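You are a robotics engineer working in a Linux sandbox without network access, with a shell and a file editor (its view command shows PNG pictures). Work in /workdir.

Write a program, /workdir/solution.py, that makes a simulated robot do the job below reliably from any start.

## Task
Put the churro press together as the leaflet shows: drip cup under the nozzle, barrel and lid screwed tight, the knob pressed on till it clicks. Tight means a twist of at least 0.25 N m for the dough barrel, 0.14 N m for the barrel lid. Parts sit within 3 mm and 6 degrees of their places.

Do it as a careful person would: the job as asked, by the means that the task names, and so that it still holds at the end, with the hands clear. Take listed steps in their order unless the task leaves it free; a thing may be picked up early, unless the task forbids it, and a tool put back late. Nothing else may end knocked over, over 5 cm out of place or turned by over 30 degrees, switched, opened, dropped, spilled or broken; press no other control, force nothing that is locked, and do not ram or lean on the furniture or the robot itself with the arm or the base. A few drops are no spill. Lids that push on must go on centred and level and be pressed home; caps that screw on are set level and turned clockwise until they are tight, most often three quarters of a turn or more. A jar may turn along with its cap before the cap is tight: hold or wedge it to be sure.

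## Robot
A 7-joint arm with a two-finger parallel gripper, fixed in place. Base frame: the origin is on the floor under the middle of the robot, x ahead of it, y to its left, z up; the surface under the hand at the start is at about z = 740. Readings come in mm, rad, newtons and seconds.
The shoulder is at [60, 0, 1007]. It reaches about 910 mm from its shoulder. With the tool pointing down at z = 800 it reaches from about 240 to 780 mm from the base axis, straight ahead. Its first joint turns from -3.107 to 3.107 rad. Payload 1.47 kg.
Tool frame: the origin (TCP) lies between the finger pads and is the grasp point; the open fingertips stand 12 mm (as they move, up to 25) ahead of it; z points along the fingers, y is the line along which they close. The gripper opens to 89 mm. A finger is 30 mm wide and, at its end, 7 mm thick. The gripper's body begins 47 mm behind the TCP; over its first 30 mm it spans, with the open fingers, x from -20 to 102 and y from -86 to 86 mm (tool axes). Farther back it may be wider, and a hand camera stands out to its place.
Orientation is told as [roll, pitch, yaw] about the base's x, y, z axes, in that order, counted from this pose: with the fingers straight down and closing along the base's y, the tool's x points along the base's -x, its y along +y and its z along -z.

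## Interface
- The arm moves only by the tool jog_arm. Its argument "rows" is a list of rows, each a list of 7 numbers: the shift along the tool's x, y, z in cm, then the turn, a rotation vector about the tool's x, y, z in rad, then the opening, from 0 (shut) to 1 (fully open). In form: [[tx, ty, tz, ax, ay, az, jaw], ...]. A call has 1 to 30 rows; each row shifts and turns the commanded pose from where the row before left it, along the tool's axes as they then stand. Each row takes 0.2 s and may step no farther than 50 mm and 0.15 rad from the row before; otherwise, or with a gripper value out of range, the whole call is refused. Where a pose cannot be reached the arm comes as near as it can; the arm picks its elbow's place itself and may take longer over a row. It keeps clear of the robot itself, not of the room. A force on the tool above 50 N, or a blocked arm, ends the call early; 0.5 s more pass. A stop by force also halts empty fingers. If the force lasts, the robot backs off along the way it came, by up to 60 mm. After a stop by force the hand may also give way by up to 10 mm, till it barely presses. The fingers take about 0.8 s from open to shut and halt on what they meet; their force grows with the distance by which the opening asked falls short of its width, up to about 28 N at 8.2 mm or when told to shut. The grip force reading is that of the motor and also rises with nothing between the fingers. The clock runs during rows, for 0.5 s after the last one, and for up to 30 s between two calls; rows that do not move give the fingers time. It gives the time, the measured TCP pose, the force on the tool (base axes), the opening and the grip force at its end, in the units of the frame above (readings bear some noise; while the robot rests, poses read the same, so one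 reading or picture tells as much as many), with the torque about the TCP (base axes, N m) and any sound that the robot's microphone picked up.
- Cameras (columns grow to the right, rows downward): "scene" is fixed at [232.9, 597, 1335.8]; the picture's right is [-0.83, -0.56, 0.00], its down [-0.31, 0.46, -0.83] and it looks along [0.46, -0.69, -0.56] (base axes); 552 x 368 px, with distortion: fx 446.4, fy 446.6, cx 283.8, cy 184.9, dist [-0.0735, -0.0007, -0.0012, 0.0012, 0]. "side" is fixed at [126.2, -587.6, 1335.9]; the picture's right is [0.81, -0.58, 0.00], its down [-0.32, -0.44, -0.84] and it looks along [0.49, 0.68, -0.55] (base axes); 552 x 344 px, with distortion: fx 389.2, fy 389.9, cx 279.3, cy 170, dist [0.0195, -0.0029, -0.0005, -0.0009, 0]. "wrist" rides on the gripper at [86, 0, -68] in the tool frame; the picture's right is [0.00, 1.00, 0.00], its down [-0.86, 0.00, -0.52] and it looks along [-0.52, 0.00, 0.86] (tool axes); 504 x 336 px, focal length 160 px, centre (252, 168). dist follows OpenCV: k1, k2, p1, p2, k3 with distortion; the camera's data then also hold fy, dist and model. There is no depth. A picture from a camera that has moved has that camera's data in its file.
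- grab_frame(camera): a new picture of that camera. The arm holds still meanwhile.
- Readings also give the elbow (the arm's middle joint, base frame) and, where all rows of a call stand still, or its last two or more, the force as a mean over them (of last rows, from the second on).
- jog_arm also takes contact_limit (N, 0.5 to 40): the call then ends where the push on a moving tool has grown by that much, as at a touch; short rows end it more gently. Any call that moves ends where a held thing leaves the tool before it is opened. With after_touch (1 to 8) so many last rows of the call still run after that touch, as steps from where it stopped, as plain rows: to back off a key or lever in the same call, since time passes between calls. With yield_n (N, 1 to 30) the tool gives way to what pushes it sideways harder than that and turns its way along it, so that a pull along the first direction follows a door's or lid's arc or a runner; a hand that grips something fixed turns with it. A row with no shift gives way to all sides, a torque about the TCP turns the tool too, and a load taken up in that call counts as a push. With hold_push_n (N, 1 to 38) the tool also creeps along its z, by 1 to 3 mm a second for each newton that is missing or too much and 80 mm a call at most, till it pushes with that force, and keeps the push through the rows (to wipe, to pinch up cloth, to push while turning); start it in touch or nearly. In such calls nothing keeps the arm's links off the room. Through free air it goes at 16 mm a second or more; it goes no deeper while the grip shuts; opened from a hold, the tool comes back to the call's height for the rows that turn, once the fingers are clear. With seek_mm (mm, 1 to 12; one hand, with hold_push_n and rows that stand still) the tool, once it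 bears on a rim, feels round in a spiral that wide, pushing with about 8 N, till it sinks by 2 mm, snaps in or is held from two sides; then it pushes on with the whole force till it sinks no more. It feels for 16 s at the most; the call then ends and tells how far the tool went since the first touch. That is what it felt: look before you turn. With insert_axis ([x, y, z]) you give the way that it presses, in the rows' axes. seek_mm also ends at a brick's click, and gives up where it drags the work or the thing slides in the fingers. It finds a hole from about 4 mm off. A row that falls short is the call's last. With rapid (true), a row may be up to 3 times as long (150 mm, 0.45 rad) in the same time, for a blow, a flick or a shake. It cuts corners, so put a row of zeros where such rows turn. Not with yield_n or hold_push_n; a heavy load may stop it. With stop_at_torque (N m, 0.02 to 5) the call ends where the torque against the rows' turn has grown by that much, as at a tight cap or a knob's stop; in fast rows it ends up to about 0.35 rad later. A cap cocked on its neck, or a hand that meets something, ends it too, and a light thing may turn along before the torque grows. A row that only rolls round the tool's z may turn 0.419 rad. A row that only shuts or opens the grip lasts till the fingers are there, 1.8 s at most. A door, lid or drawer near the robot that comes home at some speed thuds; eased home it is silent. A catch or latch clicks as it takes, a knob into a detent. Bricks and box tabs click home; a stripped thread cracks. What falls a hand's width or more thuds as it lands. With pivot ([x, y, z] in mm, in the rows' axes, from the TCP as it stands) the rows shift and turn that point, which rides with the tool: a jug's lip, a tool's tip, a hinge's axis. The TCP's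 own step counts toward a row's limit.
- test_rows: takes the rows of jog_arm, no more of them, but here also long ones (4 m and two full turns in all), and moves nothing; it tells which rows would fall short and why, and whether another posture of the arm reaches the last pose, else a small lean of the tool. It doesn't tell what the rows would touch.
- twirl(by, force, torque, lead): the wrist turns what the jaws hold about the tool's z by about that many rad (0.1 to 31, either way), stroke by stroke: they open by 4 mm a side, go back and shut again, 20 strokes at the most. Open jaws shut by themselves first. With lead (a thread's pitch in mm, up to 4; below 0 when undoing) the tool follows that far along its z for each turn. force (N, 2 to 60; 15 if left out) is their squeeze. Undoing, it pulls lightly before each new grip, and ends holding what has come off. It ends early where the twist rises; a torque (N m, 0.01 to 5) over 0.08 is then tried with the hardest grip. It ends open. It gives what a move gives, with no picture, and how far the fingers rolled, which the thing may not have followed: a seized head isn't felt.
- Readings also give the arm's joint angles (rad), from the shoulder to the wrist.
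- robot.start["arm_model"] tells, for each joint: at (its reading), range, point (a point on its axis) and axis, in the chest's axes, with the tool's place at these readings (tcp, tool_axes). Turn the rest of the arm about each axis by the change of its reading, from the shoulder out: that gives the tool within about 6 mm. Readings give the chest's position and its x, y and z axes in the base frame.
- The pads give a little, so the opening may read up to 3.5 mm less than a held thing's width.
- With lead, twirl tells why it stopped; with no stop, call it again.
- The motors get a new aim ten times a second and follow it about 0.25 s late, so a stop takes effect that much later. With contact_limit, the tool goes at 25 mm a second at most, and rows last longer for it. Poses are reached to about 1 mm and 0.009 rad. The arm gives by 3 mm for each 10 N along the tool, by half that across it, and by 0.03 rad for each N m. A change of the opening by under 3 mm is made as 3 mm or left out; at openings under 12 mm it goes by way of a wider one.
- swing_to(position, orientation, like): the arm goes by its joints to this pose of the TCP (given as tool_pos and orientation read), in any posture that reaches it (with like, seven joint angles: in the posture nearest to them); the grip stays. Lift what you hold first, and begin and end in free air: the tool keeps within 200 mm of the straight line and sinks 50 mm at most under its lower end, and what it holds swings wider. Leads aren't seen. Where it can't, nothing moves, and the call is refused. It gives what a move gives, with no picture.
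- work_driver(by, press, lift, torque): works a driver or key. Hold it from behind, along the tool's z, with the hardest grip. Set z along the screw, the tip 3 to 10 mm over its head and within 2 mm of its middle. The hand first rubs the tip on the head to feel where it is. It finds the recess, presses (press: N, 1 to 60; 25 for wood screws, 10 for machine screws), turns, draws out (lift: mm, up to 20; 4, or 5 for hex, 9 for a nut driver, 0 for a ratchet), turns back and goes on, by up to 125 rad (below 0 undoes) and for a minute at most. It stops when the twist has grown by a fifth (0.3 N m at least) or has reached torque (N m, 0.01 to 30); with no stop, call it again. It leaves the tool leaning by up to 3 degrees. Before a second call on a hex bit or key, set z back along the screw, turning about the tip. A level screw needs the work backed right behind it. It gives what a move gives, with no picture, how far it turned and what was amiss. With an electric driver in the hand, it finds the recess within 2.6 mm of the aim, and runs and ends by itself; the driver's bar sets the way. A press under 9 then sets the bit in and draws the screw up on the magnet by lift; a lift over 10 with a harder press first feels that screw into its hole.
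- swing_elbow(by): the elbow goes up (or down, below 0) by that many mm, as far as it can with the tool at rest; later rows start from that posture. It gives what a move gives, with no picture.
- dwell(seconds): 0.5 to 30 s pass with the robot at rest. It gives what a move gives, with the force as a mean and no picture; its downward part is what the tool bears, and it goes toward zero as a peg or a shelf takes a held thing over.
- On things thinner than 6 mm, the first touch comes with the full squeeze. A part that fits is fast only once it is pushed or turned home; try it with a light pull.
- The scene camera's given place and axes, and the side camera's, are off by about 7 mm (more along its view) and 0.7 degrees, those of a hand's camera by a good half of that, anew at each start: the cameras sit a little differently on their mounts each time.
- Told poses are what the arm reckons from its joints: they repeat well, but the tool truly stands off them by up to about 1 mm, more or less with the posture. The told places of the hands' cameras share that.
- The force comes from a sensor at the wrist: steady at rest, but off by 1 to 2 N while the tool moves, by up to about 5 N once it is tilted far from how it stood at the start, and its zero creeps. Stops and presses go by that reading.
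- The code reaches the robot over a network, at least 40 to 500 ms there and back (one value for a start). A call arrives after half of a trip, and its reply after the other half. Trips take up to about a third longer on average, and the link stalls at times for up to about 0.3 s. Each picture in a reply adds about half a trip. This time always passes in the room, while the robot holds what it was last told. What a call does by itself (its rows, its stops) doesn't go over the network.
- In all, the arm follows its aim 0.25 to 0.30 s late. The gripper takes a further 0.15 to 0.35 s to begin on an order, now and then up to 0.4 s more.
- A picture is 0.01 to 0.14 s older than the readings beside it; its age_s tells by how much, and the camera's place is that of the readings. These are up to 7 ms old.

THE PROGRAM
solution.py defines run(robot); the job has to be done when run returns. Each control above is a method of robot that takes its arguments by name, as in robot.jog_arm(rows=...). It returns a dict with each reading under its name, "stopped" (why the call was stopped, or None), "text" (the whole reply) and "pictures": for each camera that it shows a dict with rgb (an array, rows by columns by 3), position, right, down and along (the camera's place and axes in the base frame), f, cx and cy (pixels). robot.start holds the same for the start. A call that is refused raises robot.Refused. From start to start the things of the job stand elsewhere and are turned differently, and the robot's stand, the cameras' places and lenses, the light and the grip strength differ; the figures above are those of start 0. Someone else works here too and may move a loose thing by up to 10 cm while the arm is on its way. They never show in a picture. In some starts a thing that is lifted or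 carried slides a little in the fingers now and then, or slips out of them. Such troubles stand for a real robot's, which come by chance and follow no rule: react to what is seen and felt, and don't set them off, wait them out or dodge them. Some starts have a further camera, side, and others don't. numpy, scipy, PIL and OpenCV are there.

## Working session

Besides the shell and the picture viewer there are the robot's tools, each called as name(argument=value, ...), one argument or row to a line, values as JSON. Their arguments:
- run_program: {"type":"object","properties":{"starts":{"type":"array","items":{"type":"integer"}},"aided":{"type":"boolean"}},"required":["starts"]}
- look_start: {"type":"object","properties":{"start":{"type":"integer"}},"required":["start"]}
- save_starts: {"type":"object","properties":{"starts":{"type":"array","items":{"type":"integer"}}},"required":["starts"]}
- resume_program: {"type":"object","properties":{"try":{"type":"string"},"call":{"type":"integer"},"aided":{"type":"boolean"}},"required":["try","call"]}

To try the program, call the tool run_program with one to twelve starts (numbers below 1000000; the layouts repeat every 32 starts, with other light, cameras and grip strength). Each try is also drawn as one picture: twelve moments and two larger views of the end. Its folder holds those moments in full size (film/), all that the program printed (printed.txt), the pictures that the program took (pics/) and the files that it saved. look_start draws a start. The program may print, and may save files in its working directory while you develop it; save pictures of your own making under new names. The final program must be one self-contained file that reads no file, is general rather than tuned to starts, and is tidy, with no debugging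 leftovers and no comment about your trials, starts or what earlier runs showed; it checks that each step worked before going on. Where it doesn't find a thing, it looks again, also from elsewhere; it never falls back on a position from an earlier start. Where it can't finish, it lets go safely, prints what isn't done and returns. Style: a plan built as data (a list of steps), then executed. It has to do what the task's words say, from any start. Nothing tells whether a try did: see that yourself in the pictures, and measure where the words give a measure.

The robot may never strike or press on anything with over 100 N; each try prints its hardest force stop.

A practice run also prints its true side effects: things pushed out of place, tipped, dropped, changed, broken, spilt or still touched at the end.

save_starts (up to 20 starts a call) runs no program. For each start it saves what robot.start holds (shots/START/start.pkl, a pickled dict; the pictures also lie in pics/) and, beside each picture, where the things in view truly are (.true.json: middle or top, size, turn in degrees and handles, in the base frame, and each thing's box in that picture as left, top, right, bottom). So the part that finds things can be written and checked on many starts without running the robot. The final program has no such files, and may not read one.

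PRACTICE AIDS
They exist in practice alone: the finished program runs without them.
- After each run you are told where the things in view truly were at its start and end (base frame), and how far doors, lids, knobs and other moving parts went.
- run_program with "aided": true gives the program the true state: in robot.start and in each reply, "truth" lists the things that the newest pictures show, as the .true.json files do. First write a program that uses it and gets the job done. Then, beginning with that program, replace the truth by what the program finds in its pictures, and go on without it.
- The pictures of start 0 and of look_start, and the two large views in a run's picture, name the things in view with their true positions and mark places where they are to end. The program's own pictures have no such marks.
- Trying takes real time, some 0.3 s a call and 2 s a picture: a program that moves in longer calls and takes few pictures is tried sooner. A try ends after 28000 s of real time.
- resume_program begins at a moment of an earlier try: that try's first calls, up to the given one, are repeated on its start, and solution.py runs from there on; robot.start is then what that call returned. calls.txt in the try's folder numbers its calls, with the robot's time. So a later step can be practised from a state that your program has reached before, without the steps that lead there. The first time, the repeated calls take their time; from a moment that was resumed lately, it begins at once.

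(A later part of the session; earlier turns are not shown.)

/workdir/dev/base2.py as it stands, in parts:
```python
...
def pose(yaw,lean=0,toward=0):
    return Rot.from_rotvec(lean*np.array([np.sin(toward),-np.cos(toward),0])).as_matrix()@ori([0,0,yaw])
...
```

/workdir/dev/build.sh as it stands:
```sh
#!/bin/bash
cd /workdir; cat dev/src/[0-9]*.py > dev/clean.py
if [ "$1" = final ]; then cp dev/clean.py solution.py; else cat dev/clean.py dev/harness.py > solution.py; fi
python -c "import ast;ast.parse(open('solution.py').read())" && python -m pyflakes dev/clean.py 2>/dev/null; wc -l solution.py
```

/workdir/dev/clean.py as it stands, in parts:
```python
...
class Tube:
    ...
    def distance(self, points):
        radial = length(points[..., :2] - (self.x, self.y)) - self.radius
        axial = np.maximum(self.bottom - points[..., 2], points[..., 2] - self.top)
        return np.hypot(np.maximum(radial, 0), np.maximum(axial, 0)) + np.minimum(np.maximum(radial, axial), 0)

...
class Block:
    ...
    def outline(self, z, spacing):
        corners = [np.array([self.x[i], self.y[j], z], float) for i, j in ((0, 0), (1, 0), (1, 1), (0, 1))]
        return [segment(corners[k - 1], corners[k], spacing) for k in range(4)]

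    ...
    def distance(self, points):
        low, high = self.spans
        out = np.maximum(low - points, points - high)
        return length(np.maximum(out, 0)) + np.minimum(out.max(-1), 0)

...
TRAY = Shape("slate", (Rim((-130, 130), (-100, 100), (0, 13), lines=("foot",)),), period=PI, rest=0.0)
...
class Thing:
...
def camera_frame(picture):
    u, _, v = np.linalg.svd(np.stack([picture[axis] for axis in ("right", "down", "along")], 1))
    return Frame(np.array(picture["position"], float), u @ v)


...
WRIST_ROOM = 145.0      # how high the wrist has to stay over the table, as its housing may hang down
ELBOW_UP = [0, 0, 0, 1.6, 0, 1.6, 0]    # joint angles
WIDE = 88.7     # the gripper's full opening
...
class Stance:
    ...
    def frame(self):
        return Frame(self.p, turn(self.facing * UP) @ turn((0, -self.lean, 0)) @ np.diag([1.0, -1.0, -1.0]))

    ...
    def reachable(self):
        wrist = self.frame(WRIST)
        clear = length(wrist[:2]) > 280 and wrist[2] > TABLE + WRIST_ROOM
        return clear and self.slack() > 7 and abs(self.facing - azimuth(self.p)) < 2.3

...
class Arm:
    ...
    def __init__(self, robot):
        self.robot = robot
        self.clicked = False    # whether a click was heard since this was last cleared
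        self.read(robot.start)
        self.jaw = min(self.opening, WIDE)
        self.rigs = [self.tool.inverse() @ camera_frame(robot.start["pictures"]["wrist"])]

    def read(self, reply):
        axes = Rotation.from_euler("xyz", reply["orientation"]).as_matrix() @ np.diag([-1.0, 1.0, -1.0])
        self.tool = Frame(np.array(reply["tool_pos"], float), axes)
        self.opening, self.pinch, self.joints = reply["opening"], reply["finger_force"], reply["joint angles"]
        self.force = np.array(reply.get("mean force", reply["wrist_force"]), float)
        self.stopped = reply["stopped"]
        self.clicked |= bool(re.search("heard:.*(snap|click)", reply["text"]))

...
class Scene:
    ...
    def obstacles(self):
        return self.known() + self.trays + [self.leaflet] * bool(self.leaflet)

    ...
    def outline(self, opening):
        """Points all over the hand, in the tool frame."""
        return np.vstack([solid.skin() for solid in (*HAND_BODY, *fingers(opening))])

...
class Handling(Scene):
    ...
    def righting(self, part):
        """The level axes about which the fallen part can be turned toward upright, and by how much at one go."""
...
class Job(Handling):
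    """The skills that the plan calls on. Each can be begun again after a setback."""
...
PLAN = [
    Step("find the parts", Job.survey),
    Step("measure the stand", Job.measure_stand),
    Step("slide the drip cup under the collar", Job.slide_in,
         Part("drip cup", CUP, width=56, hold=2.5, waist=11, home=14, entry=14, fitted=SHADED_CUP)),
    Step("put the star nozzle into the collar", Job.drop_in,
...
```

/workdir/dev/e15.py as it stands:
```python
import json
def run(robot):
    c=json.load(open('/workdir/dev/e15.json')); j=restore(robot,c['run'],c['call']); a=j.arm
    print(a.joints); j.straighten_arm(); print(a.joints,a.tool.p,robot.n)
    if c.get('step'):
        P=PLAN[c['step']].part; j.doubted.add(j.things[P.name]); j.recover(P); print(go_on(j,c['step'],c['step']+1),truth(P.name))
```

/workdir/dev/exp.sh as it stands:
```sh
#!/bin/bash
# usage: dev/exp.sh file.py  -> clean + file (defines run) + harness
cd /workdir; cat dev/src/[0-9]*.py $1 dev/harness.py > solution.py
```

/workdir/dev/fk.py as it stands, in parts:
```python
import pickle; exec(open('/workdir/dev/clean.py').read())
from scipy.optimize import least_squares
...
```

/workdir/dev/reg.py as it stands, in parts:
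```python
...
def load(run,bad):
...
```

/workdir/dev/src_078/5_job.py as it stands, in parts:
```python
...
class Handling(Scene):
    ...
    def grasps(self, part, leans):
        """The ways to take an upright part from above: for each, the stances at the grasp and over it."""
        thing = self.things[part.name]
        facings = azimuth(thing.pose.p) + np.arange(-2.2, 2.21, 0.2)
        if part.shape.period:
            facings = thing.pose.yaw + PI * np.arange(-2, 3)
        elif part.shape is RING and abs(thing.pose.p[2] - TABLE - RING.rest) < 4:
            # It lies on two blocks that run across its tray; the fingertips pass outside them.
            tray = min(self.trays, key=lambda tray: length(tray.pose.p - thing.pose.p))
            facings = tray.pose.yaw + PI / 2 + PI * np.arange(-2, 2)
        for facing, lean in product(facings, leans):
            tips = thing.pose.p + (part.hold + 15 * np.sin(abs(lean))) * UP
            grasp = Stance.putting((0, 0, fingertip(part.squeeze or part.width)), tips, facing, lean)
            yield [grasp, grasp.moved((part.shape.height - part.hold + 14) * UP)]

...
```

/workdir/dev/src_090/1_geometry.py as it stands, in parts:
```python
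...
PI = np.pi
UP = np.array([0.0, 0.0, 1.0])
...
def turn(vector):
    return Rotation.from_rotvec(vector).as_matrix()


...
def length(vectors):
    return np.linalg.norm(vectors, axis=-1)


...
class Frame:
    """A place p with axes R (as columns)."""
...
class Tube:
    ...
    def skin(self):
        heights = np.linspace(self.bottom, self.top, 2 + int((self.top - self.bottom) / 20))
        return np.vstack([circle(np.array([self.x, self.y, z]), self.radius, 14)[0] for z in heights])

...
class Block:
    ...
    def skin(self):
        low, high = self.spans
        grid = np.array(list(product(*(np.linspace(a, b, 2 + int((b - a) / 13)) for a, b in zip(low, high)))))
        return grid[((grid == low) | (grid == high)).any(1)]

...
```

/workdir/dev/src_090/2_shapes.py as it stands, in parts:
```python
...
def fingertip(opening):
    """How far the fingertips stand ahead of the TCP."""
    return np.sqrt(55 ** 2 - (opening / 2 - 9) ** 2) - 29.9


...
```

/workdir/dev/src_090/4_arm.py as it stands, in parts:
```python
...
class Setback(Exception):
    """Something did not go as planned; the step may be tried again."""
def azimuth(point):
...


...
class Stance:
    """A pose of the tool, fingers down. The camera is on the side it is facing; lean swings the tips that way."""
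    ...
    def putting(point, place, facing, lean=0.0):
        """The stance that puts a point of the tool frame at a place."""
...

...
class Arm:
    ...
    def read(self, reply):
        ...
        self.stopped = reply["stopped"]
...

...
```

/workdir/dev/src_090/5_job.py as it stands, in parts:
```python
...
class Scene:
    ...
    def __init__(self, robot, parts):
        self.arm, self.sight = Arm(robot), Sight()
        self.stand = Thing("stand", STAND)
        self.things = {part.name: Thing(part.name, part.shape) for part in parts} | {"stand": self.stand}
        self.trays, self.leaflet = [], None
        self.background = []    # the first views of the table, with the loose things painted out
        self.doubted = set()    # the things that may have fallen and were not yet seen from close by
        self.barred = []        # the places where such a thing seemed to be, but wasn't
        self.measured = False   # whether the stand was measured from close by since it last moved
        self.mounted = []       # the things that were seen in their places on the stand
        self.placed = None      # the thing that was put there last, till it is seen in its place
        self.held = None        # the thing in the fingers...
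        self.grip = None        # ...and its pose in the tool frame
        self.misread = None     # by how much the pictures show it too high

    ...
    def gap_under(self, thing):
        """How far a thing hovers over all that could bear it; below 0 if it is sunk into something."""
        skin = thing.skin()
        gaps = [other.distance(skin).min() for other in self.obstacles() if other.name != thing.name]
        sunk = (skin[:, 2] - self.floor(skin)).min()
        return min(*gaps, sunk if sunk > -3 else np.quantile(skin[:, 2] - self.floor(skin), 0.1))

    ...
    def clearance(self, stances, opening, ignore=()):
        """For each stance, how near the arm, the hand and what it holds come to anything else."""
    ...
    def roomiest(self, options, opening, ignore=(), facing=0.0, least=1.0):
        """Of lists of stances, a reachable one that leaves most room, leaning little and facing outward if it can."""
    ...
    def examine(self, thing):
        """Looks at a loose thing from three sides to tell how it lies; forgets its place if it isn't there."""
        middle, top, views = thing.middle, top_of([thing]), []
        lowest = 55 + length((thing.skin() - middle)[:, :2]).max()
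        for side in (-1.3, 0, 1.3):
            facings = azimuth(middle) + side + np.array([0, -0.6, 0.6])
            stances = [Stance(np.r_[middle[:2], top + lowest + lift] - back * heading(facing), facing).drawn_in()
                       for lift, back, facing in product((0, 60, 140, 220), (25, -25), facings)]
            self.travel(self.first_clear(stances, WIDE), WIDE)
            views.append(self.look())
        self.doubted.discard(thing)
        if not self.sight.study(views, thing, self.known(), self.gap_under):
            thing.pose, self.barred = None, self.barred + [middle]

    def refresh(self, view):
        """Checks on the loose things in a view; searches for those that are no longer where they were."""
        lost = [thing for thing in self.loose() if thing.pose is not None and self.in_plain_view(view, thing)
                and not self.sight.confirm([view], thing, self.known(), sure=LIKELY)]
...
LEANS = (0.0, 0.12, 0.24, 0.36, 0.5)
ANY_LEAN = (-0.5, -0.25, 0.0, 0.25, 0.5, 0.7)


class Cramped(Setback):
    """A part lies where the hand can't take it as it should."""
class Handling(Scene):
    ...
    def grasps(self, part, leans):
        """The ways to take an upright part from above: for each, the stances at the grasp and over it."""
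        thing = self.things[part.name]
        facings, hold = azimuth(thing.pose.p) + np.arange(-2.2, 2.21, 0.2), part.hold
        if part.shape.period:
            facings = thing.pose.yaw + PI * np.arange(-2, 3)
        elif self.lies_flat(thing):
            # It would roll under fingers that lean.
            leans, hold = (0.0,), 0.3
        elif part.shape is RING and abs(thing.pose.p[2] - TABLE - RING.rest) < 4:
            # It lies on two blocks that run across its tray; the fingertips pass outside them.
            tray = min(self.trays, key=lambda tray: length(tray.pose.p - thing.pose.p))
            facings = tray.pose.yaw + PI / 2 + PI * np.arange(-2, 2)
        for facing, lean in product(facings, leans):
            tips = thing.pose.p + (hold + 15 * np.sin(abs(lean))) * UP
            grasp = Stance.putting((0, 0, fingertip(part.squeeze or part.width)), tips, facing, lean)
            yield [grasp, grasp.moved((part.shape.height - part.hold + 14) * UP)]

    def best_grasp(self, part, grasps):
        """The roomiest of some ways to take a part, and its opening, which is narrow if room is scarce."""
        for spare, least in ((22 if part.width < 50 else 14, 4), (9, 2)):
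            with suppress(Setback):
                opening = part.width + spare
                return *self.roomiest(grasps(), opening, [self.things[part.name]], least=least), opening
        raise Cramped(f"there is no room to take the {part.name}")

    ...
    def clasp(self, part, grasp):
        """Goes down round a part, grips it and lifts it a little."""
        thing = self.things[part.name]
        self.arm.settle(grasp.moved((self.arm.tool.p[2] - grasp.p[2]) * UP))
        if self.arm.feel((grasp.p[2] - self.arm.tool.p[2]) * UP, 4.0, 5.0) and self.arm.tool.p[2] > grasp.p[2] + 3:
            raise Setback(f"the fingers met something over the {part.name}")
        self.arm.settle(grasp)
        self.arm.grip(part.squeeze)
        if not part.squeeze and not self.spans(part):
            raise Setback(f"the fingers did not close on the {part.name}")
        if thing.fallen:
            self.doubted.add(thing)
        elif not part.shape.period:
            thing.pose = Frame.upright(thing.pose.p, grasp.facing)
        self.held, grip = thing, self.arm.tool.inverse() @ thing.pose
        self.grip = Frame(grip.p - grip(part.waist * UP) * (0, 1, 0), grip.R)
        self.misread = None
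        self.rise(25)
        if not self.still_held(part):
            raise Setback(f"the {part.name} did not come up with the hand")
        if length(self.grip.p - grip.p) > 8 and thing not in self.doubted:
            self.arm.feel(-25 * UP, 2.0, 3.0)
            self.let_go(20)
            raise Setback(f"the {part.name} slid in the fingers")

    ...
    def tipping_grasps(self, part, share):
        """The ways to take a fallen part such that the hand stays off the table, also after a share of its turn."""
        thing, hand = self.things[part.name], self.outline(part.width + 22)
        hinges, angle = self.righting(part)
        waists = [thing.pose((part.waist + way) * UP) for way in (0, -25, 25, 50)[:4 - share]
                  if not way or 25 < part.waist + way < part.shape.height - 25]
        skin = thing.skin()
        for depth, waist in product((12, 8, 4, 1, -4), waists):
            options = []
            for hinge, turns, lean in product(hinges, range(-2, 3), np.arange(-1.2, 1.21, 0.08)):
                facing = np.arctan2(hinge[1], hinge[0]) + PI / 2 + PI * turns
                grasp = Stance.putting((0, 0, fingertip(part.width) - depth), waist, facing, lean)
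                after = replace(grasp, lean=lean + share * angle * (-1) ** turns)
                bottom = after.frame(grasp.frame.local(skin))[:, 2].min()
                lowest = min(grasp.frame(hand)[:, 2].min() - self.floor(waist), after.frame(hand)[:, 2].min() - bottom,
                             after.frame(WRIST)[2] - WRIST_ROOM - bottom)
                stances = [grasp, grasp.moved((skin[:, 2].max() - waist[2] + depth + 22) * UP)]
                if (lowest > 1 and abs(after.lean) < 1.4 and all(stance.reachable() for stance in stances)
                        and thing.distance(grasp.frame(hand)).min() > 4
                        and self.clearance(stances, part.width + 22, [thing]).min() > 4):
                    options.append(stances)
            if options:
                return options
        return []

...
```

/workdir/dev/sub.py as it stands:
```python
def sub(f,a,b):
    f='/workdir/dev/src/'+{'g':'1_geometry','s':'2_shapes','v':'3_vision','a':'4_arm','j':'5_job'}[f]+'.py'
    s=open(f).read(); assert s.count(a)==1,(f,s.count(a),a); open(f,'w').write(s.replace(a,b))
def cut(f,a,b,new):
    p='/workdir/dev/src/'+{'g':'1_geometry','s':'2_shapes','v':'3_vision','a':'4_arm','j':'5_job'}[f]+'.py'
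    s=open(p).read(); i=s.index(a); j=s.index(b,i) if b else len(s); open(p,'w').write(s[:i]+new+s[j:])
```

```bash
cd /workdir && cat > /tmp/ed.py <<'EOF'
exec(open('/workdir/dev/sub.py').read())
sub('j','''            thing.pose, self.barred = None, self.barred + [middle]
''','''            thing.pose, self.barred = None, self.barred + [middle]
        elif thing.pose.tilt > PI - 0.2:
            on_head = turn(np.cross(UP, thing.pose.R[:, 2])) @ thing.pose.R
            thing.pose = Frame(thing.middle + thing.shape.height / 2 * UP, on_head)
''')
sub('j','''        skin = thing.skin()
        for depth, waist in product((12, 8, 4, 1, -4), waists):
''','''        skin, (spare, least) = thing.skin(), (22, 4) if share else (9, 2)
        for (depth, corner), waist in product(PAD_SPOTS, waists):
''')
sub('j','''                grasp = Stance.putting((0, 0, fingertip(part.width) - depth), waist, facing, lean)
''','''                grasp = Stance.putting((-corner * np.sign(lean), 0, fingertip(part.width) - depth), waist, facing, lean)
''')
sub('j','''self.clearance(stances, part.width + 22, [thing]).min() > 4):''','''self.clearance(stances, part.width + spare, [thing]).min() > least):''')
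sub('j','''ANY_LEAN = (-0.5, -0.25, 0.0, 0.25, 0.5, 0.7)
''','''ANY_LEAN = (-0.5, -0.25, 0.0, 0.25, 0.5, 0.7)
# Where the pads may take a fallen part, the best first: how far from their tips, and how far toward their lower corner.
PAD_SPOTS = ((12, 0), (8, 0), (4, 0), (1, 0), (3, 9), (0, 9), (-4, 9))
''')
EOF
python /tmp/ed.py; awk 'length>120{print FILENAME": "FNR}' dev/src/*.py; echo '{"run":"091_start608","call":62,"step":3}' > dev/e15.json; dev/exp.sh dev/e15.py
```

```text
(no output)
```

resume_program(
  try="091_start608",
  call=62,
  aided=true,
)

```text
start 608: the program ran to its end; ended at 288 s after 92 calls; force stops 0; side effects: none; picture: runs/092_start608/film.png
truly, at the start (base frame, mm): press stand middle [635.0, -30.0, 787.0], turned -90.0 degrees; drip cup middle [570.0, -225.0, 753.0], turned -90.0 degrees; star nozzle middle [585.0, 255.0, 753.0], turned -90.0 degrees; sealing ring middle [585.0, 168.0, 755.0], turned -90.0 degrees; plunger middle [705.0, 165.0, 827.0], turned -90.0 degrees; cross handle middle [660.0, -270.0, 753.0], turned -90.0 degrees; dough barrel middle [705.0, 250.0, 799.0], turned -90.0 degrees; barrel lid middle [570.0, -312.0, 753.0], turned -90.0 degrees; top knob middle [727.0, -270.0, 756.0], turned -90.0 degrees; grey parts tray middle [645.0, 210.0, 746.0], turned -90.0 degrees; grey spares tray middle [645.0, -270.0, 746.0], turned -90.0 degrees
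truly, at the end (base frame, mm): press stand middle [635.0, -30.0, 787.0], turned -90.0 degrees; drip cup middle [652.0, -30.0, 763.0], turned -123.0 degrees; star nozzle middle [653.0, -30.0, 809.0], turned 77.0 degrees; sealing ring middle [585.0, 168.0, 755.0], turned -90.0 degrees; plunger middle [705.0, 165.0, 827.0], turned -90.0 degrees; cross handle middle [660.0, -271.0, 753.0], turned -90.0 degrees; dough barrel middle [705.0, 250.0, 799.0], turned -90.0 degrees; barrel lid middle [570.0, -313.0, 753.0], turned -90.0 degrees; top knob middle [727.0, -271.0, 756.0], turned -90.0 degrees; grey parts tray middle [645.0, 210.0, 746.0], turned -90.0 degrees; grey spares tray middle [645.0, -271.0, 746.0], turned -90.0 degrees; churro press leaflet middle [915.0, -4.0, 873.0], turned -90.0 degrees
[-0.305, 0.283, 0.117, 1.957, -0.033, 0.902, 0.019]
[-0.305, 0.283, 0.117, 1.957, -0.033, 0.902, 0.019] [ 575.2 -101.5  876.3] 1
True ([653.0, -30.0, 809.0], 0)
calls 92 pics 28 cpu 36
```

```bash
cd /workdir; rm -rf dev/src_092; cp -r dev/src dev/src_092; echo '{"run":"091_start613","call":392,"step":8}' > dev/e15.json; dev/exp.sh dev/e15.py
```

```text
(no output)
```

resume_program(
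  try="091_start613",
  call=392,
  aided=true,
)

```text
start 613: the program ran to its end; ended at 987 s after 89 calls; force stops 0; side effects: none; picture: runs/093_start613/film.png
truly, at the start (base frame, mm): press stand middle [636.0, 70.0, 787.0], turned -90.0 degrees; drip cup middle [570.0, -125.0, 753.0], turned -90.0 degrees; star nozzle middle [565.0, 348.0, 753.0], turned -84.0 degrees; sealing ring middle [574.0, 262.0, 755.0], turned -84.0 degrees; plunger middle [694.0, 271.0, 827.0], turned -84.0 degrees; cross handle middle [660.0, -170.0, 753.0], turned -90.0 degrees; dough barrel middle [685.0, 356.0, 799.0], turned -84.0 degrees; barrel lid middle [570.0, -212.0, 753.0], turned -90.0 degrees; top knob middle [727.0, -170.0, 756.0], turned -90.0 degrees; grey parts tray middle [629.0, 310.0, 746.0], turned -84.0 degrees
truly, at the end (base frame, mm): press stand middle [636.0, 70.0, 787.0], turned -90.0 degrees; drip cup middle [653.0, 69.0, 763.0], turned -107.0 degrees; star nozzle middle [653.0, 69.0, 809.0], turned -18.0 degrees; sealing ring middle [653.0, 70.0, 821.0], turned -163.0 degrees; plunger middle [653.0, 70.0, 907.0], turned -101.0 degrees; cross handle middle [635.0, -51.0, 751.0], turned -5.0 degrees; dough barrel middle [653.0, 70.0, 879.0], turned -153.0 degrees; barrel lid middle [653.0, 70.0, 933.0], turned -30.0 degrees; top knob middle [727.0, -170.0, 756.0], turned -90.0 degrees; grey spares tray middle [645.0, -170.0, 746.0], turned -90.0 degrees; churro press leaflet middle [898.0, 92.0, 873.0], turned -91.0 degrees; grey parts tray middle [629.0, 310.0, 746.0], turned -84.0 degrees
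[-0.098, 0.403, 0.0, 1.768, -0.005, 0.972, 0.012]
[-0.098, 0.403, 0.0, 1.768, -0.005, 0.972, 0.012] [622.4 -56.  879.8] 1
While trying to put the cross handle on the rod: there is no room to take the cross handle
While trying to put the cross handle on the rod: there is no room to take the cross handle
While trying to put the cross handle on the rod: there is no room to take the cross handle
While trying to put the cross handle on the rod: there is no room to take the cross handle
While trying to put the cross handle on the rod: there is no room to take the cross handle
While trying to put the cross handle on the rod: there is no room to take the cross handle
gave up put the cross handle on the rod
False ([635.0, -51.0, 751.0], 90)
calls 89 pics 26 cpu 49
```

```bash
cd /workdir && grep "study" runs/093_start613/log.txt | head -3 | cut -c1-170; dev/build.sh >/dev/null; cat > dev/hand.py <<'EOF'
import sys,pickle; exec(open('/workdir/dev/clean.py').read())
np.set_printoptions(precision=1,suppress=True)
class R: 
    start={'orientation':[0,0,0],'tool_pos':[500,0,1000],'opening':88,'finger_force':0,'joint angles':[0]*7,'wrist_force':[0,0,0],'stopped':None,'text':'','pictures':{'wrist':{'position':[0,0,0],'right':[1,0,0],'down':[0,1,0],'along':[0,0,1]}}}
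j=Job(R,[s.part for s in PLAN if s.part]); S=pickle.load(open(f'/workdir/runs/{sys.argv[1]}/states.pkl','rb')); st=S[max(S)]; F=lambda e:None if e is None else Frame(*e)
for n,e in st['things'].items(): j.things[n].pose=F(e)
j.trays=[Thing('tray',TRAY,F(e)) for e in st['trays']]
P=PLAN[8].part; h=j.things[P.name]; print(h.pose.p,h.pose.R,h.middle, j.righting(P))
hinge=j.righting(P)[0][0]
for facing in (np.arctan2(hinge[1],hinge[0])+PI/2+PI*k for k in range(-2,2)):
  for lean in (0,.4,.8):
    for depth in (4,-4):
      g=Stance.putting((0,0,fingertip(22)-depth),h.middle,facing,lean)
      if g.reachable(): print(round(facing,2),lean,depth,{t.name:round(float(t.distance(g.frame(j.outline(31))).min()),1) for t in j.obstacles() if t.distance(g.frame(j.outline(31))).min()<6}, j.clearance([g],31,[h]))
EOF
python dev/hand.py 093_start613
```

```text
     study cross handle ok 0.75/0.27 [633.6 -61.7 752.1] y174.6 tilt92.5 d[-1.2  0.2 -0.2] err[-0.5 -1.7  0.7] true[635.0, -51.0, 751.0] y-5 tilt90
     study cross handle ok 0.76/0.27 [633.9 -61.7 751.5] y174.6 tilt92.5 d[ 0.3 -0.  -0.7] err[-0.2 -1.7  0.1] true[635.0, -51.0, 751.0] y-5 tilt90
     study cross handle ok 0.76/0.25 [634.  -61.6 751.6] y174.7 tilt92.5 d[0.1 0.1 0.1] err[-0.2 -1.7  0.2] true[635.0, -51.0, 751.0] y-5 tilt90
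[633.9 -61.6 752. ] [[-1.   0.   0.1]
 [ 0.1  0.   1. ]
 [ 0.   1.  -0. ]] [634.8 -52.6 751.6] ([array([ 0.1,  1. , -0. ])], 1.5707963267948966)
-0.09 0 4 {'stand': -3.1, 'tray': -3.9} [-3.9]
-0.09 0 -4 {'stand': -3.1, 'tray': 3.0} [-3.1]
-0.09 0.4 4 {'tray': -2.8} [-2.8]
-0.09 0.4 -4 {'tray': -0.8} [-0.8]
-0.09 0.8 4 {'tray': -2.3} [-2.3]
-0.09 0.8 -4 {'tray': -1.7} [-1.7]
```

```bash
cd /workdir && cat > /tmp/ed.py <<'EOF'
exec(open('/workdir/dev/sub.py').read())
sub('j','''        skin, (spare, least) = thing.skin(), (22, 4) if share else (9, 2)
''','''        skin = thing.skin()
''')
sub('j','''self.clearance(stances, part.width + spare, [thing]).min() > least):''','''self.clearance(stances, part.width + 22, [thing]).min() > 4):''')
EOF
python /tmp/ed.py; echo '{"parts":["nozzle","ring","plunger","lid"],"last":7,"r":[60,170],"ang":[0,1.5],"h":100,"calls":400,"tries":6}' > dev/e14.json; dev/exp.sh dev/e14.py; rm -rf dev/src_094; cp -r dev/src dev/src_094
```

```text
(no output)
```

run_program(
  starts=[607,612,614,615,616,617],
  aided=true,
)

```text
start 607: the program ran to its end; ended at 706 s after 336 calls; force stops 0; side effects: none; picture: runs/094_start607/film.png
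truly, at the start (base frame, mm): press stand middle [689.0, -97.0, 787.0], turned -111.0 degrees; drip cup middle [570.0, -275.0, 753.0], turned -90.0 degrees; star nozzle middle [583.0, 202.0, 753.0], turned -89.0 degrees; sealing ring middle [584.0, 115.0, 755.0], turned -89.0 degrees; plunger middle [704.0, 113.0, 827.0], turned -89.0 degrees; cross handle middle [660.0, -320.0, 753.0], turned -90.0 degrees; dough barrel middle [703.0, 198.0, 799.0], turned -89.0 degrees; barrel lid middle [570.0, -362.0, 753.0], turned -90.0 degrees; top knob middle [727.0, -320.0, 756.0], turned -90.0 degrees; grey parts tray middle [644.0, 158.0, 746.0], turned -89.0 degrees
truly, at the end (base frame, mm): press stand middle [689.0, -97.0, 787.0], turned -111.0 degrees; drip cup middle [706.0, -103.0, 763.0], turned -56.0 degrees; star nozzle middle [706.0, -104.0, 809.0], turned 69.0 degrees; sealing ring middle [706.0, -102.0, 821.0], turned 26.0 degrees; plunger middle [552.0, 100.0, 755.0], turned -71.0 degrees; cross handle middle [660.0, -320.0, 753.0], turned -90.0 degrees; dough barrel middle [706.0, -103.0, 879.0], turned -140.0 degrees; barrel lid middle [570.0, -362.0, 753.0], turned -90.0 degrees; top knob middle [727.0, -320.0, 756.0], turned -90.0 degrees; grey parts tray middle [644.0, 159.0, 746.0], turned -89.0 degrees; churro press leaflet middle [905.0, -37.0, 873.0], turned -88.0 degrees; grey spares tray middle [645.0, -320.0, 746.0], turned -90.0 degrees
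star nozzle fell to [135.   8.   9.] tilt 180 @ 64   -> True 84 calls
sealing ring fell to [  76. -113.    3.] tilt 0 @ 165   -> True 41 calls
plunger fell to [ 214. -133.   15.] tilt 95 @ 250 While trying to put the plunger into the barrel: the fingers met something over the plunger
While trying to put the plunger into the barrel: the fingers met something over the plunger
While trying to put the plunger into the barrel: the fingers met something over the plunger
While trying to put the plunger into the barrel: the fingers met something over the plunger
While trying to put the plunger into the barrel: the fingers met something over the plunger
While trying to put the plunger into the barrel: the fingers met something over the plunger
gave up put the plunger into the barrel
  -> False 86 calls
calls 336 pics 102 cpu 108

start 612: the program ran to its end; ended at 1340 s after 571 calls; force stops 0; side effects: none; picture: runs/094_start612/film.png
truly, at the start (base frame, mm): press stand middle [638.0, -31.0, 787.0], turned -90.0 degrees; drip cup middle [564.0, -227.0, 753.0], turned -89.0 degrees; star nozzle middle [572.0, 247.0, 753.0], turned -87.0 degrees; sealing ring middle [578.0, 160.0, 755.0], turned -87.0 degrees; plunger middle [698.0, 164.0, 827.0], turned -87.0 degrees; cross handle middle [655.0, -270.0, 753.0], turned -89.0 degrees; dough barrel middle [693.0, 249.0, 799.0], turned -87.0 degrees; barrel lid middle [566.0, -314.0, 753.0], turned -89.0 degrees; top knob middle [722.0, -269.0, 756.0], turned -89.0 degrees; grey parts tray middle [635.0, 206.0, 746.0], turned -87.0 degrees
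truly, at the end (base frame, mm): press stand middle [689.0, -65.0, 787.0], turned -88.0 degrees; drip cup middle [706.0, -65.0, 763.0], turned -121.0 degrees; star nozzle middle [706.0, -64.0, 809.0], turned -61.0 degrees; sealing ring middle [706.0, -65.0, 821.0], turned 141.0 degrees; plunger middle [694.0, -289.0, 761.0], turned 176.0 degrees; cross handle middle [655.0, -271.0, 753.0], turned -89.0 degrees; dough barrel middle [706.0, -65.0, 879.0], turned -137.0 degrees; barrel lid middle [566.0, -314.0, 753.0], turned -89.0 degrees; top knob middle [722.0, -269.0, 756.0], turned -89.0 degrees; grey spares tray middle [640.0, -271.0, 746.0], turned -89.0 degrees; churro press leaflet middle [924.0, -4.0, 873.0], turned -90.0 degrees
While trying to measure the stand: the stand has moved
star nozzle fell to [153. -84.   9.] tilt 180 @ 85 While trying to put the star nozzle into the collar: the star nozzle did not come up with the hand
While trying to put the star nozzle into the collar: the star nozzle is not in its place
  -> True 127 calls
sealing ring fell to [ 51. -52.  17.] tilt 0 @ 230 While trying to lay the sealing ring on the nozzle: the sealing ring is not in the fingers as it should be
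While trying to lay the sealing ring on the nozzle: the sealing ring is not in the fingers as it should be
While trying to lay the sealing ring on the nozzle: the arm was stopped: stopped in row 1: the held thing left the tool; the commanded pose is now the measured one
While trying to lay the sealing ring on the nozzle: the sealing ring is not in the fingers as it should be
  -> True 213 calls
plunger fell to [ 16. 218.  17.] tilt 96 @ 487 While trying to put the plunger into the barrel: the arm was stopped: stopped in row 6: the held thing left the tool; the commanded pose is now the measured one
While trying to put the plunger into the barrel: there is no room to take the plunger
While trying to put the plunger into the barrel: there is no room to take the plunger
While trying to put the plunger into the barrel: there is no room to take the plunger
While trying to put the plunger into the barrel: there is no room to take the plunger
While trying to put the plunger into the barrel: there is no room to take the plunger
gave up put the plunger into the barrel
  -> False 84 calls
calls 571 pics 180 cpu 259

start 614: the program ran to its end; ended at 876 s after 429 calls; force stops 0; side effects: none; picture: runs/094_start614/film.png
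truly, at the start (base frame, mm): press stand middle [678.0, -54.0, 787.0], turned 14.0 degrees; drip cup middle [572.0, -221.0, 753.0], turned -91.0 degrees; star nozzle middle [588.0, 255.0, 753.0], turned -91.0 degrees; sealing ring middle [587.0, 168.0, 755.0], turned -91.0 degrees; plunger middle [707.0, 163.0, 827.0], turned -91.0 degrees; cross handle middle [661.0, -267.0, 753.0], turned -91.0 degrees; dough barrel middle [708.0, 248.0, 799.0], turned -91.0 degrees; barrel lid middle [571.0, -308.0, 753.0], turned -91.0 degrees; top knob middle [728.0, -268.0, 756.0], turned -91.0 degrees; grey parts tray middle [648.0, 209.0, 746.0], turned -91.0 degrees
truly, at the end (base frame, mm): press stand middle [678.0, -54.0, 787.0], turned 14.0 degrees; drip cup middle [675.0, -38.0, 763.0], turned -107.0 degrees; star nozzle middle [674.0, -37.0, 809.0], turned 53.0 degrees; sealing ring middle [674.0, -38.0, 821.0], turned -165.0 degrees; plunger middle [674.0, -38.0, 907.0], turned -74.0 degrees; cross handle middle [661.0, -268.0, 753.0], turned -91.0 degrees; dough barrel middle [674.0, -38.0, 879.0], turned -134.0 degrees; barrel lid middle [674.0, -38.0, 933.0], turned -5.0 degrees; top knob middle [728.0, -269.0, 756.0], turned -91.0 degrees; churro press leaflet middle [906.0, 17.0, 873.0], turned -93.0 degrees; grey spares tray middle [646.0, -268.0, 746.0], turned -91.0 degrees; grey parts tray middle [648.0, 209.0, 746.0], turned -91.0 degrees
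star nozzle fell to [106. -60.  12.] tilt 2 @ 64   -> True 142 calls
sealing ring fell to [76. 62. 17.] tilt 0 @ 222   -> True 50 calls
plunger fell to [70. 14. 97.] tilt 0 @ 316   -> True 49 calls
barrel lid fell to [  46. -144.    9.] tilt 0 @ 380   -> True 49 calls
calls 429 pics 119 cpu 136

start 615: the program ran to its end; ended at 829 s after 375 calls; force stops 0; side effects: none; picture: runs/094_start615/film.png
truly, at the start (base frame, mm): press stand middle [695.0, 84.0, 787.0], turned -162.0 degrees; drip cup middle [570.0, -125.0, 753.0], turned -90.0 degrees; star nozzle middle [578.0, 357.0, 753.0], turned -89.0 degrees; sealing ring middle [579.0, 270.0, 755.0], turned -89.0 degrees; plunger middle [699.0, 268.0, 827.0], turned -89.0 degrees; cross handle middle [660.0, -170.0, 753.0], turned -90.0 degrees; dough barrel middle [698.0, 353.0, 799.0], turned -89.0 degrees; barrel lid middle [570.0, -212.0, 753.0], turned -90.0 degrees; top knob middle [727.0, -170.0, 756.0], turned -90.0 degrees
truly, at the end (base frame, mm): press stand middle [695.0, 84.0, 787.0], turned -162.0 degrees; drip cup middle [699.0, 67.0, 763.0], turned 68.0 degrees; star nozzle middle [700.0, 67.0, 809.0], turned 59.0 degrees; sealing ring middle [700.0, 67.0, 821.0], turned 149.0 degrees; plunger middle [701.0, 67.0, 907.0], turned 156.0 degrees; cross handle middle [660.0, -170.0, 753.0], turned -90.0 degrees; dough barrel middle [700.0, 67.0, 879.0], turned -147.0 degrees; barrel lid middle [700.0, 67.0, 933.0], turned -86.0 degrees; top knob middle [727.0, -170.0, 756.0], turned -90.0 degrees; churro press leaflet middle [914.0, 38.0, 873.0], turned -87.0 degrees; grey spares tray middle [645.0, -170.0, 746.0], turned -90.0 degrees; grey parts tray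 middle [639.0, 313.0, 746.0], turned -89.0 degrees
star nozzle fell to [53. 53. 23.] tilt 0 @ 66   -> True 46 calls
sealing ring fell to [ 60. -53.  17.] tilt 0 @ 129   -> True 48 calls
plunger fell to [191. -81.  15.] tilt 95 @ 221   -> True 87 calls
barrel lid fell to [ 42. 133.   9.] tilt 0 @ 322   -> True 53 calls
calls 375 pics 106 cpu 106

start 616: the program ran to its end; ended at 915 s after 413 calls; force stops 0; side effects: none; picture: runs/094_start616/film.png
truly, at the start (base frame, mm): press stand middle [635.0, -80.0, 787.0], turned -90.0 degrees; drip cup middle [570.0, -275.0, 753.0], turned -90.0 degrees; star nozzle middle [585.0, 205.0, 753.0], turned -90.0 degrees; sealing ring middle [585.0, 118.0, 755.0], turned -90.0 degrees; plunger middle [705.0, 115.0, 827.0], turned -90.0 degrees; cross handle middle [660.0, -320.0, 753.0], turned -90.0 degrees; dough barrel middle [705.0, 200.0, 799.0], turned -90.0 degrees; barrel lid middle [570.0, -362.0, 753.0], turned -90.0 degrees; top knob middle [727.0, -320.0, 756.0], turned -90.0 degrees; grey spares tray middle [645.0, -320.0, 746.0], turned -90.0 degrees; grey parts tray middle [645.0, 160.0, 746.0], turned -90.0 degrees
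truly, at the end (base frame, mm): press stand middle [636.0, -80.0, 787.0], turned -90.0 degrees; drip cup middle [653.0, -80.0, 763.0], turned -35.0 degrees; star nozzle middle [653.0, -81.0, 809.0], turned -118.0 degrees; sealing ring middle [654.0, -80.0, 821.0], turned 62.0 degrees; plunger middle [653.0, -80.0, 907.0], turned 79.0 degrees; cross handle middle [660.0, -320.0, 753.0], turned -90.0 degrees; dough barrel middle [653.0, -80.0, 879.0], turned -132.0 degrees; barrel lid middle [653.0, -80.0, 933.0], turned -13.0 degrees; top knob middle [727.0, -320.0, 756.0], turned -90.0 degrees; churro press leaflet middle [900.0, -70.0, 873.0], turned -92.0 degrees; grey parts tray middle [645.0, 160.0, 746.0], turned -90.0 degrees; grey spares tray middle [645.0, -320.0, 746.0], turned -90.0 degrees
star nozzle fell to [ 27. -95.  11.] tilt 9 @ 65   -> True 87 calls
sealing ring fell to [  46. -164.   16.] tilt 1 @ 170   -> True 36 calls
plunger fell to [111. -41.  13.] tilt 96 @ 251   -> True 63 calls
barrel lid fell to [ 84. -79.  18.] tilt 18 @ 330   -> True 83 calls
calls 413 pics 117 cpu 126

start 617: the program ran to its end; ended at 1586 s after 700 calls; force stops 0; side effects: none; picture: runs/094_start617/film.png
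truly, at the start (base frame, mm): press stand middle [711.0, -115.0, 787.0], turned 102.0 degrees; drip cup middle [570.0, -325.0, 753.0], turned -90.0 degrees; star nozzle middle [570.0, 151.0, 753.0], turned -87.0 degrees; sealing ring middle [575.0, 64.0, 755.0], turned -87.0 degrees; plunger middle [695.0, 68.0, 827.0], turned -87.0 degrees; cross handle middle [660.0, -370.0, 753.0], turned -90.0 degrees; dough barrel middle [690.0, 153.0, 799.0], turned -87.0 degrees; barrel lid middle [570.0, -412.0, 753.0], turned -90.0 degrees; top knob middle [727.0, -370.0, 756.0], turned -90.0 degrees; grey spares tray middle [645.0, -370.0, 746.0], turned -90.0 degrees
truly, at the end (base frame, mm): press stand middle [680.0, -111.0, 787.0], turned 102.0 degrees; drip cup middle [663.0, -115.0, 763.0], turned -40.0 degrees; star nozzle middle [662.0, -115.0, 809.0], turned -132.0 degrees; sealing ring middle [663.0, -114.0, 821.0], turned 158.0 degrees; plunger middle [663.0, -114.0, 907.0], turned -110.0 degrees; cross handle middle [660.0, -370.0, 753.0], turned -90.0 degrees; dough barrel middle [663.0, -114.0, 879.0], turned -142.0 degrees; barrel lid middle [701.0, -81.0, 773.0], turned -4.0 degrees; top knob middle [727.0, -370.0, 756.0], turned -90.0 degrees; churro press leaflet middle [921.0, -114.0, 873.0], turned -90.0 degrees; grey parts tray middle [632.0, 110.0, 746.0], turned -87.0 degrees; grey spares tray middle [645.0, -370.0, 746.0], turned -90.0 degrees
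star nozzle fell to [ 41. -66.  23.] tilt 180 @ 77   -> True 112 calls
sealing ring fell to [87. 43. 16.] tilt 35 @ 207 While trying to lay the sealing ring on the nozzle: the sealing ring is not in the fingers as it should be
While trying to lay the sealing ring on the nozzle: the sealing ring is not found
  -> True 154 calls
plunger fell to [ 78. 229.  17.] tilt 96 @ 402 While trying to put the plunger into the barrel: the arm was stopped: stopped in row 5: the held thing left the tool; the commanded pose is now the measured one
  -> True 163 calls
barrel lid fell to [42. 25. 33.] tilt 158 @ 582 While trying to screw the barrel lid tight: there is no room to take the barrel lid
While trying to screw the barrel lid tight: there is no room to take the barrel lid
While trying to screw the barrel lid tight: there is no room to take the barrel lid
While trying to screw the barrel lid tight: there is no room to take the barrel lid
While trying to screw the barrel lid tight: there is no room to take the barrel lid
While trying to screw the barrel lid tight: there is no room to take the barrel lid
gave up screw the barrel lid tight
  -> False 118 calls
calls 700 pics 210 cpu 312
```

```bash
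cd /workdir; grep -v "^#.*PIC" runs/094_start607/log.txt | grep -B6 -m2 "met something over" | grep -E "study|confirm|jog" | sed -E "s/stopped in row/row/; s/\{'contact_limit': //" | cut -c1-165; echo; grep -v "^#.*PIC" runs/094_start612/log.txt | awk '/@@@@ dropped sealing/{f=1} f' | grep -E "confirm sealing|SETBACK the|== (take|put_down)|jog_1  .*o3[0-9]" | sed -E "s/stopped in row/row/; s/ (0\.[0-9]+\/0\.[0-9]+ ){3}\[/ [/" | cut -c1-185 | sed -n 4,24p
```

```text
#267 jog_24  t559.0 [554.1, 89.0, 945.6] [-0.003, 0.3, 1.909] F[0.0, 0.5, -0.6] o32.3 g0.0  
#269 jog_4  t561.6 [554.4, 89.7, 821.7] [-0.002, 0.642, 1.905] F[-0.2, 0.7, -0.9] o32.3 g0.0  
     confirm plunger ok 0.43/0.79 0.13/0.05 0.15/0.09 0.20/0.15 0.22/0.33 0.20/0.67 [579.7  17.7 759.4] y-31.2 tilt94.4 d[-0.1  0.4 -0.2] err[-0.4 -1.1 -1.9] true[55
#271 jog_12 5.0} t565.5 [554.3, 90.2, 781.0] [-0.003, 0.642, 1.905] F[0.2, 0.6, 0.5] o32.3 g0.5 row 12: the force on the tool changed by as much as was asked; the co
#280 jog_24  t587.8 [554.3, 89.3, 944.7] [-0.001, 0.297, 1.911] F[0.2, 0.6, -0.8] o32.3 g0.0  
#282 jog_4  t590.2 [554.3, 89.9, 823.1] [0.004, 0.641, 1.909] F[-0.5, 0.8, -0.7] o32.3 g0.0  
     confirm plunger ok 0.43/0.78 0.18/0.05 0.17/0.10 0.20/0.15 0.22/0.39 0.22/0.70 [579.3  17.8 759.9] y-72.3 tilt94.9 d[-0.1  0.1 -0.2] err[-0.7 -1.1 -2.1] true[55
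#284 jog_13 5.0} t594.4 [554.5, 90.7, 780.9] [-0.004, 0.642, 1.904] F[-0.2, 0.7, 0.3] o32.3 g0.5 row 13: the force on the tool changed by as much as was asked; the c

     confirm sealing ring FAILED 0.12/0.17 [706.3 -64.5 818. ] y-87.8 tilt0.0 d[0. 0. 0.] err[ 53.3 -50.5  64. ] true[653.0, -14.0, 757.0] y149 tilt0
== take sealing ring
!!!! SETBACK there is no room for the hand
!!!! SETBACK there is no room for the hand
!!!! SETBACK there is no room to take the sealing ring
!!!! SETBACK there is no room for the hand
!!!! SETBACK there is no room for the hand
!!!! SETBACK there is no room for the hand
!!!! SETBACK there is no room for the hand
!!!! SETBACK there is no room for the hand
== take sealing ring
     confirm sealing ring ok 0.47/0.66 [644.4  -1.3 753.8] y0.0 tilt0.0 d[-0.3  0.4  0.2] err[-0.6  0.7 -0.2] true[645.0, -2.0, 757.0] y146 tilt0
#277 jog_1  t613.3 [644.9, -1.0, 778.7] [0.004, 0.002, 3.14] F[-0.3, 0.29, 1.76] o38.4 g1.9  
     confirm sealing ring ok 0.37/0.69 0.36/0.68 0.32/0.55 [645.   -0.3 778.3] y-0.2 tilt0.4 d[1.1 0.1 0.5] err[ 1.  -0.3  1.3] true[644.0, 0.0, 780.0] y146 tilt0
     confirm sealing ring FAILED 0.09/0.05 0.08/0.08 0.08/0.08 [685.2 -62.4 859.3] y-5.8 tilt0.1 d[0. 0. 0.] err[ 41.2 -62.4 105.3] true[644.0, 0.0, 757.0] y146 tilt0
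!!!! SETBACK the sealing ring is not in the fingers as it should be
     confirm sealing ring FAILED 0.09/0.05 0.08/0.07 0.07/0.06 [685.2 -62.4 859.3] y-5.8 tilt0.1 d[0. 0. 0.] err[ 41.2 -62.4 105.3] true[644.0, 0.0, 757.0] y146 tilt0
     confirm sealing ring FAILED 0.18/0.15 [706.3 -64.5 818. ] y-87.8 tilt0.0 d[0. 0. 0.] err[ 62.3 -64.5  64. ] true[644.0, 0.0, 757.0] y146 tilt0
     confirm sealing ring FAILED 0.14/0.17 [706.3 -64.5 818. ] y-87.8 tilt0.0 d[0. 0. 0.] err[ 62.3 -64.5  64. ] true[644.0, 0.0, 757.0] y146 tilt0
     confirm sealing ring FAILED 0.12/0.15 [706.3 -64.5 818. ] y-87.8 tilt0.0 d[0. 0. 0.] err[ 62.3 -64.5  64. ] true[644.0, 0.0, 757.0] y146 tilt0
== take sealing ring
```

```bash
cd /workdir && cat > /tmp/ed.py <<'EOF'
exec(open('/workdir/dev/sub.py').read())
sub('j','''        facings, hold = azimuth(thing.pose.p) + np.arange(-2.2, 2.21, 0.2), part.hold
''','''        facings = azimuth(thing.pose.p) + np.arange(-2.2, 2.21, 0.2)
''')
sub('j','''            # It would roll under fingers that lean.
            leans, hold = (0.0,), 0.3
''','''            # It would roll under fingers that lean.
            leans = (0.0,)
''')
sub('j','(hold + 15 * np.sin(abs(lean)))','(part.hold + 15 * np.sin(abs(lean)))')
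sub('j','''        self.measured = False   # whether the stand''','''        self.blocked = []       # the grasps at which the fingers met something on their way down
        self.measured = False   # whether the stand''')
sub('j','''    def best_grasp(self, part, grasps):
        """The roomiest of some ways to take a part, and its opening, which is narrow if room is scarce."""
''','''    def was_blocked(self, grasp):
        """Whether the fingers met something before, on their way down to about this grasp."""
        finger = (0, 20, fingertip(40))
        return any(length(grasp.frame(finger) - other.frame(finger)) < 8 for other in self.blocked)

    def best_grasp(self, part, grasps):
        """The roomiest of some ways to take a part, and its opening, which is narrow if room is scarce."""
        options = [stances for stances in grasps() if not self.was_blocked(stances[0])]
''')
sub('j','''self.roomiest(grasps(), opening, [self.things''','''self.roomiest(options, opening, [self.things''')
sub('j','''            raise Setback(f"the fingers met something over the {part.name}")
''','''            self.blocked.append(grasp)
            raise Setback(f"the fingers met something over the {part.name}")
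''')
sub('j','''                        and thing.distance(grasp.frame(hand)).min() > 4
''','''                        and thing.distance(grasp.frame(hand)).min() > 4 and not self.was_blocked(grasp)
''')
EOF
python /tmp/ed.py; awk 'length>120{print FILENAME": "FNR}' dev/src/*.py; echo '{"run":"094_start607","call":250,"step":6}' > dev/e15.json; dev/exp.sh dev/e15.py; grep -l "met something over the" runs/0[5-7]*/printed.txt | wc -l; grep -h "met something over the" runs/0[5-7]*/printed.txt | sort | uniq -c
```

```text
1
      1 While trying to screw the barrel lid tight: the fingers met something over the barrel lid
```

resume_program(
  try="094_start607",
  call=250,
  aided=true,
)

```text
start 607: the program ran to its end; ended at 686 s after 83 calls; force stops 0; side effects: none; picture: runs/095_start607/film.png
truly, at the start (base frame, mm): press stand middle [689.0, -97.0, 787.0], turned -111.0 degrees; drip cup middle [570.0, -275.0, 753.0], turned -90.0 degrees; star nozzle middle [583.0, 202.0, 753.0], turned -89.0 degrees; sealing ring middle [584.0, 115.0, 755.0], turned -89.0 degrees; plunger middle [704.0, 113.0, 827.0], turned -89.0 degrees; cross handle middle [660.0, -320.0, 753.0], turned -90.0 degrees; dough barrel middle [703.0, 198.0, 799.0], turned -89.0 degrees; barrel lid middle [570.0, -362.0, 753.0], turned -90.0 degrees; top knob middle [727.0, -320.0, 756.0], turned -90.0 degrees; grey parts tray middle [644.0, 158.0, 746.0], turned -89.0 degrees
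truly, at the end (base frame, mm): press stand middle [689.0, -97.0, 787.0], turned -111.0 degrees; drip cup middle [706.0, -103.0, 763.0], turned -56.0 degrees; star nozzle middle [706.0, -104.0, 809.0], turned 69.0 degrees; sealing ring middle [706.0, -102.0, 821.0], turned 26.0 degrees; plunger middle [706.0, -103.0, 907.0], turned 159.0 degrees; cross handle middle [660.0, -320.0, 753.0], turned -90.0 degrees; dough barrel middle [706.0, -103.0, 879.0], turned -140.0 degrees; barrel lid middle [570.0, -362.0, 753.0], turned -90.0 degrees; top knob middle [727.0, -320.0, 756.0], turned -90.0 degrees; churro press leaflet middle [905.0, -37.0, 873.0], turned -88.0 degrees; grey spares tray middle [645.0, -320.0, 746.0], turned -90.0 degrees; grey parts tray middle [637.0, 155.0, 746.0], turned -90.0 degrees
[0.065, 0.255, -0.047, 1.468, 0.014, 1.297, -0.01]
[0.065, 0.255, -0.047, 1.468, 0.014, 1.297, -0.01] [ 640.5   14.2 1067.1] 1
While trying to put the plunger into the barrel: the fingers met something over the plunger
True ([706.0, -103.0, 907.0], 0)
calls 83 pics 26 cpu 25
```

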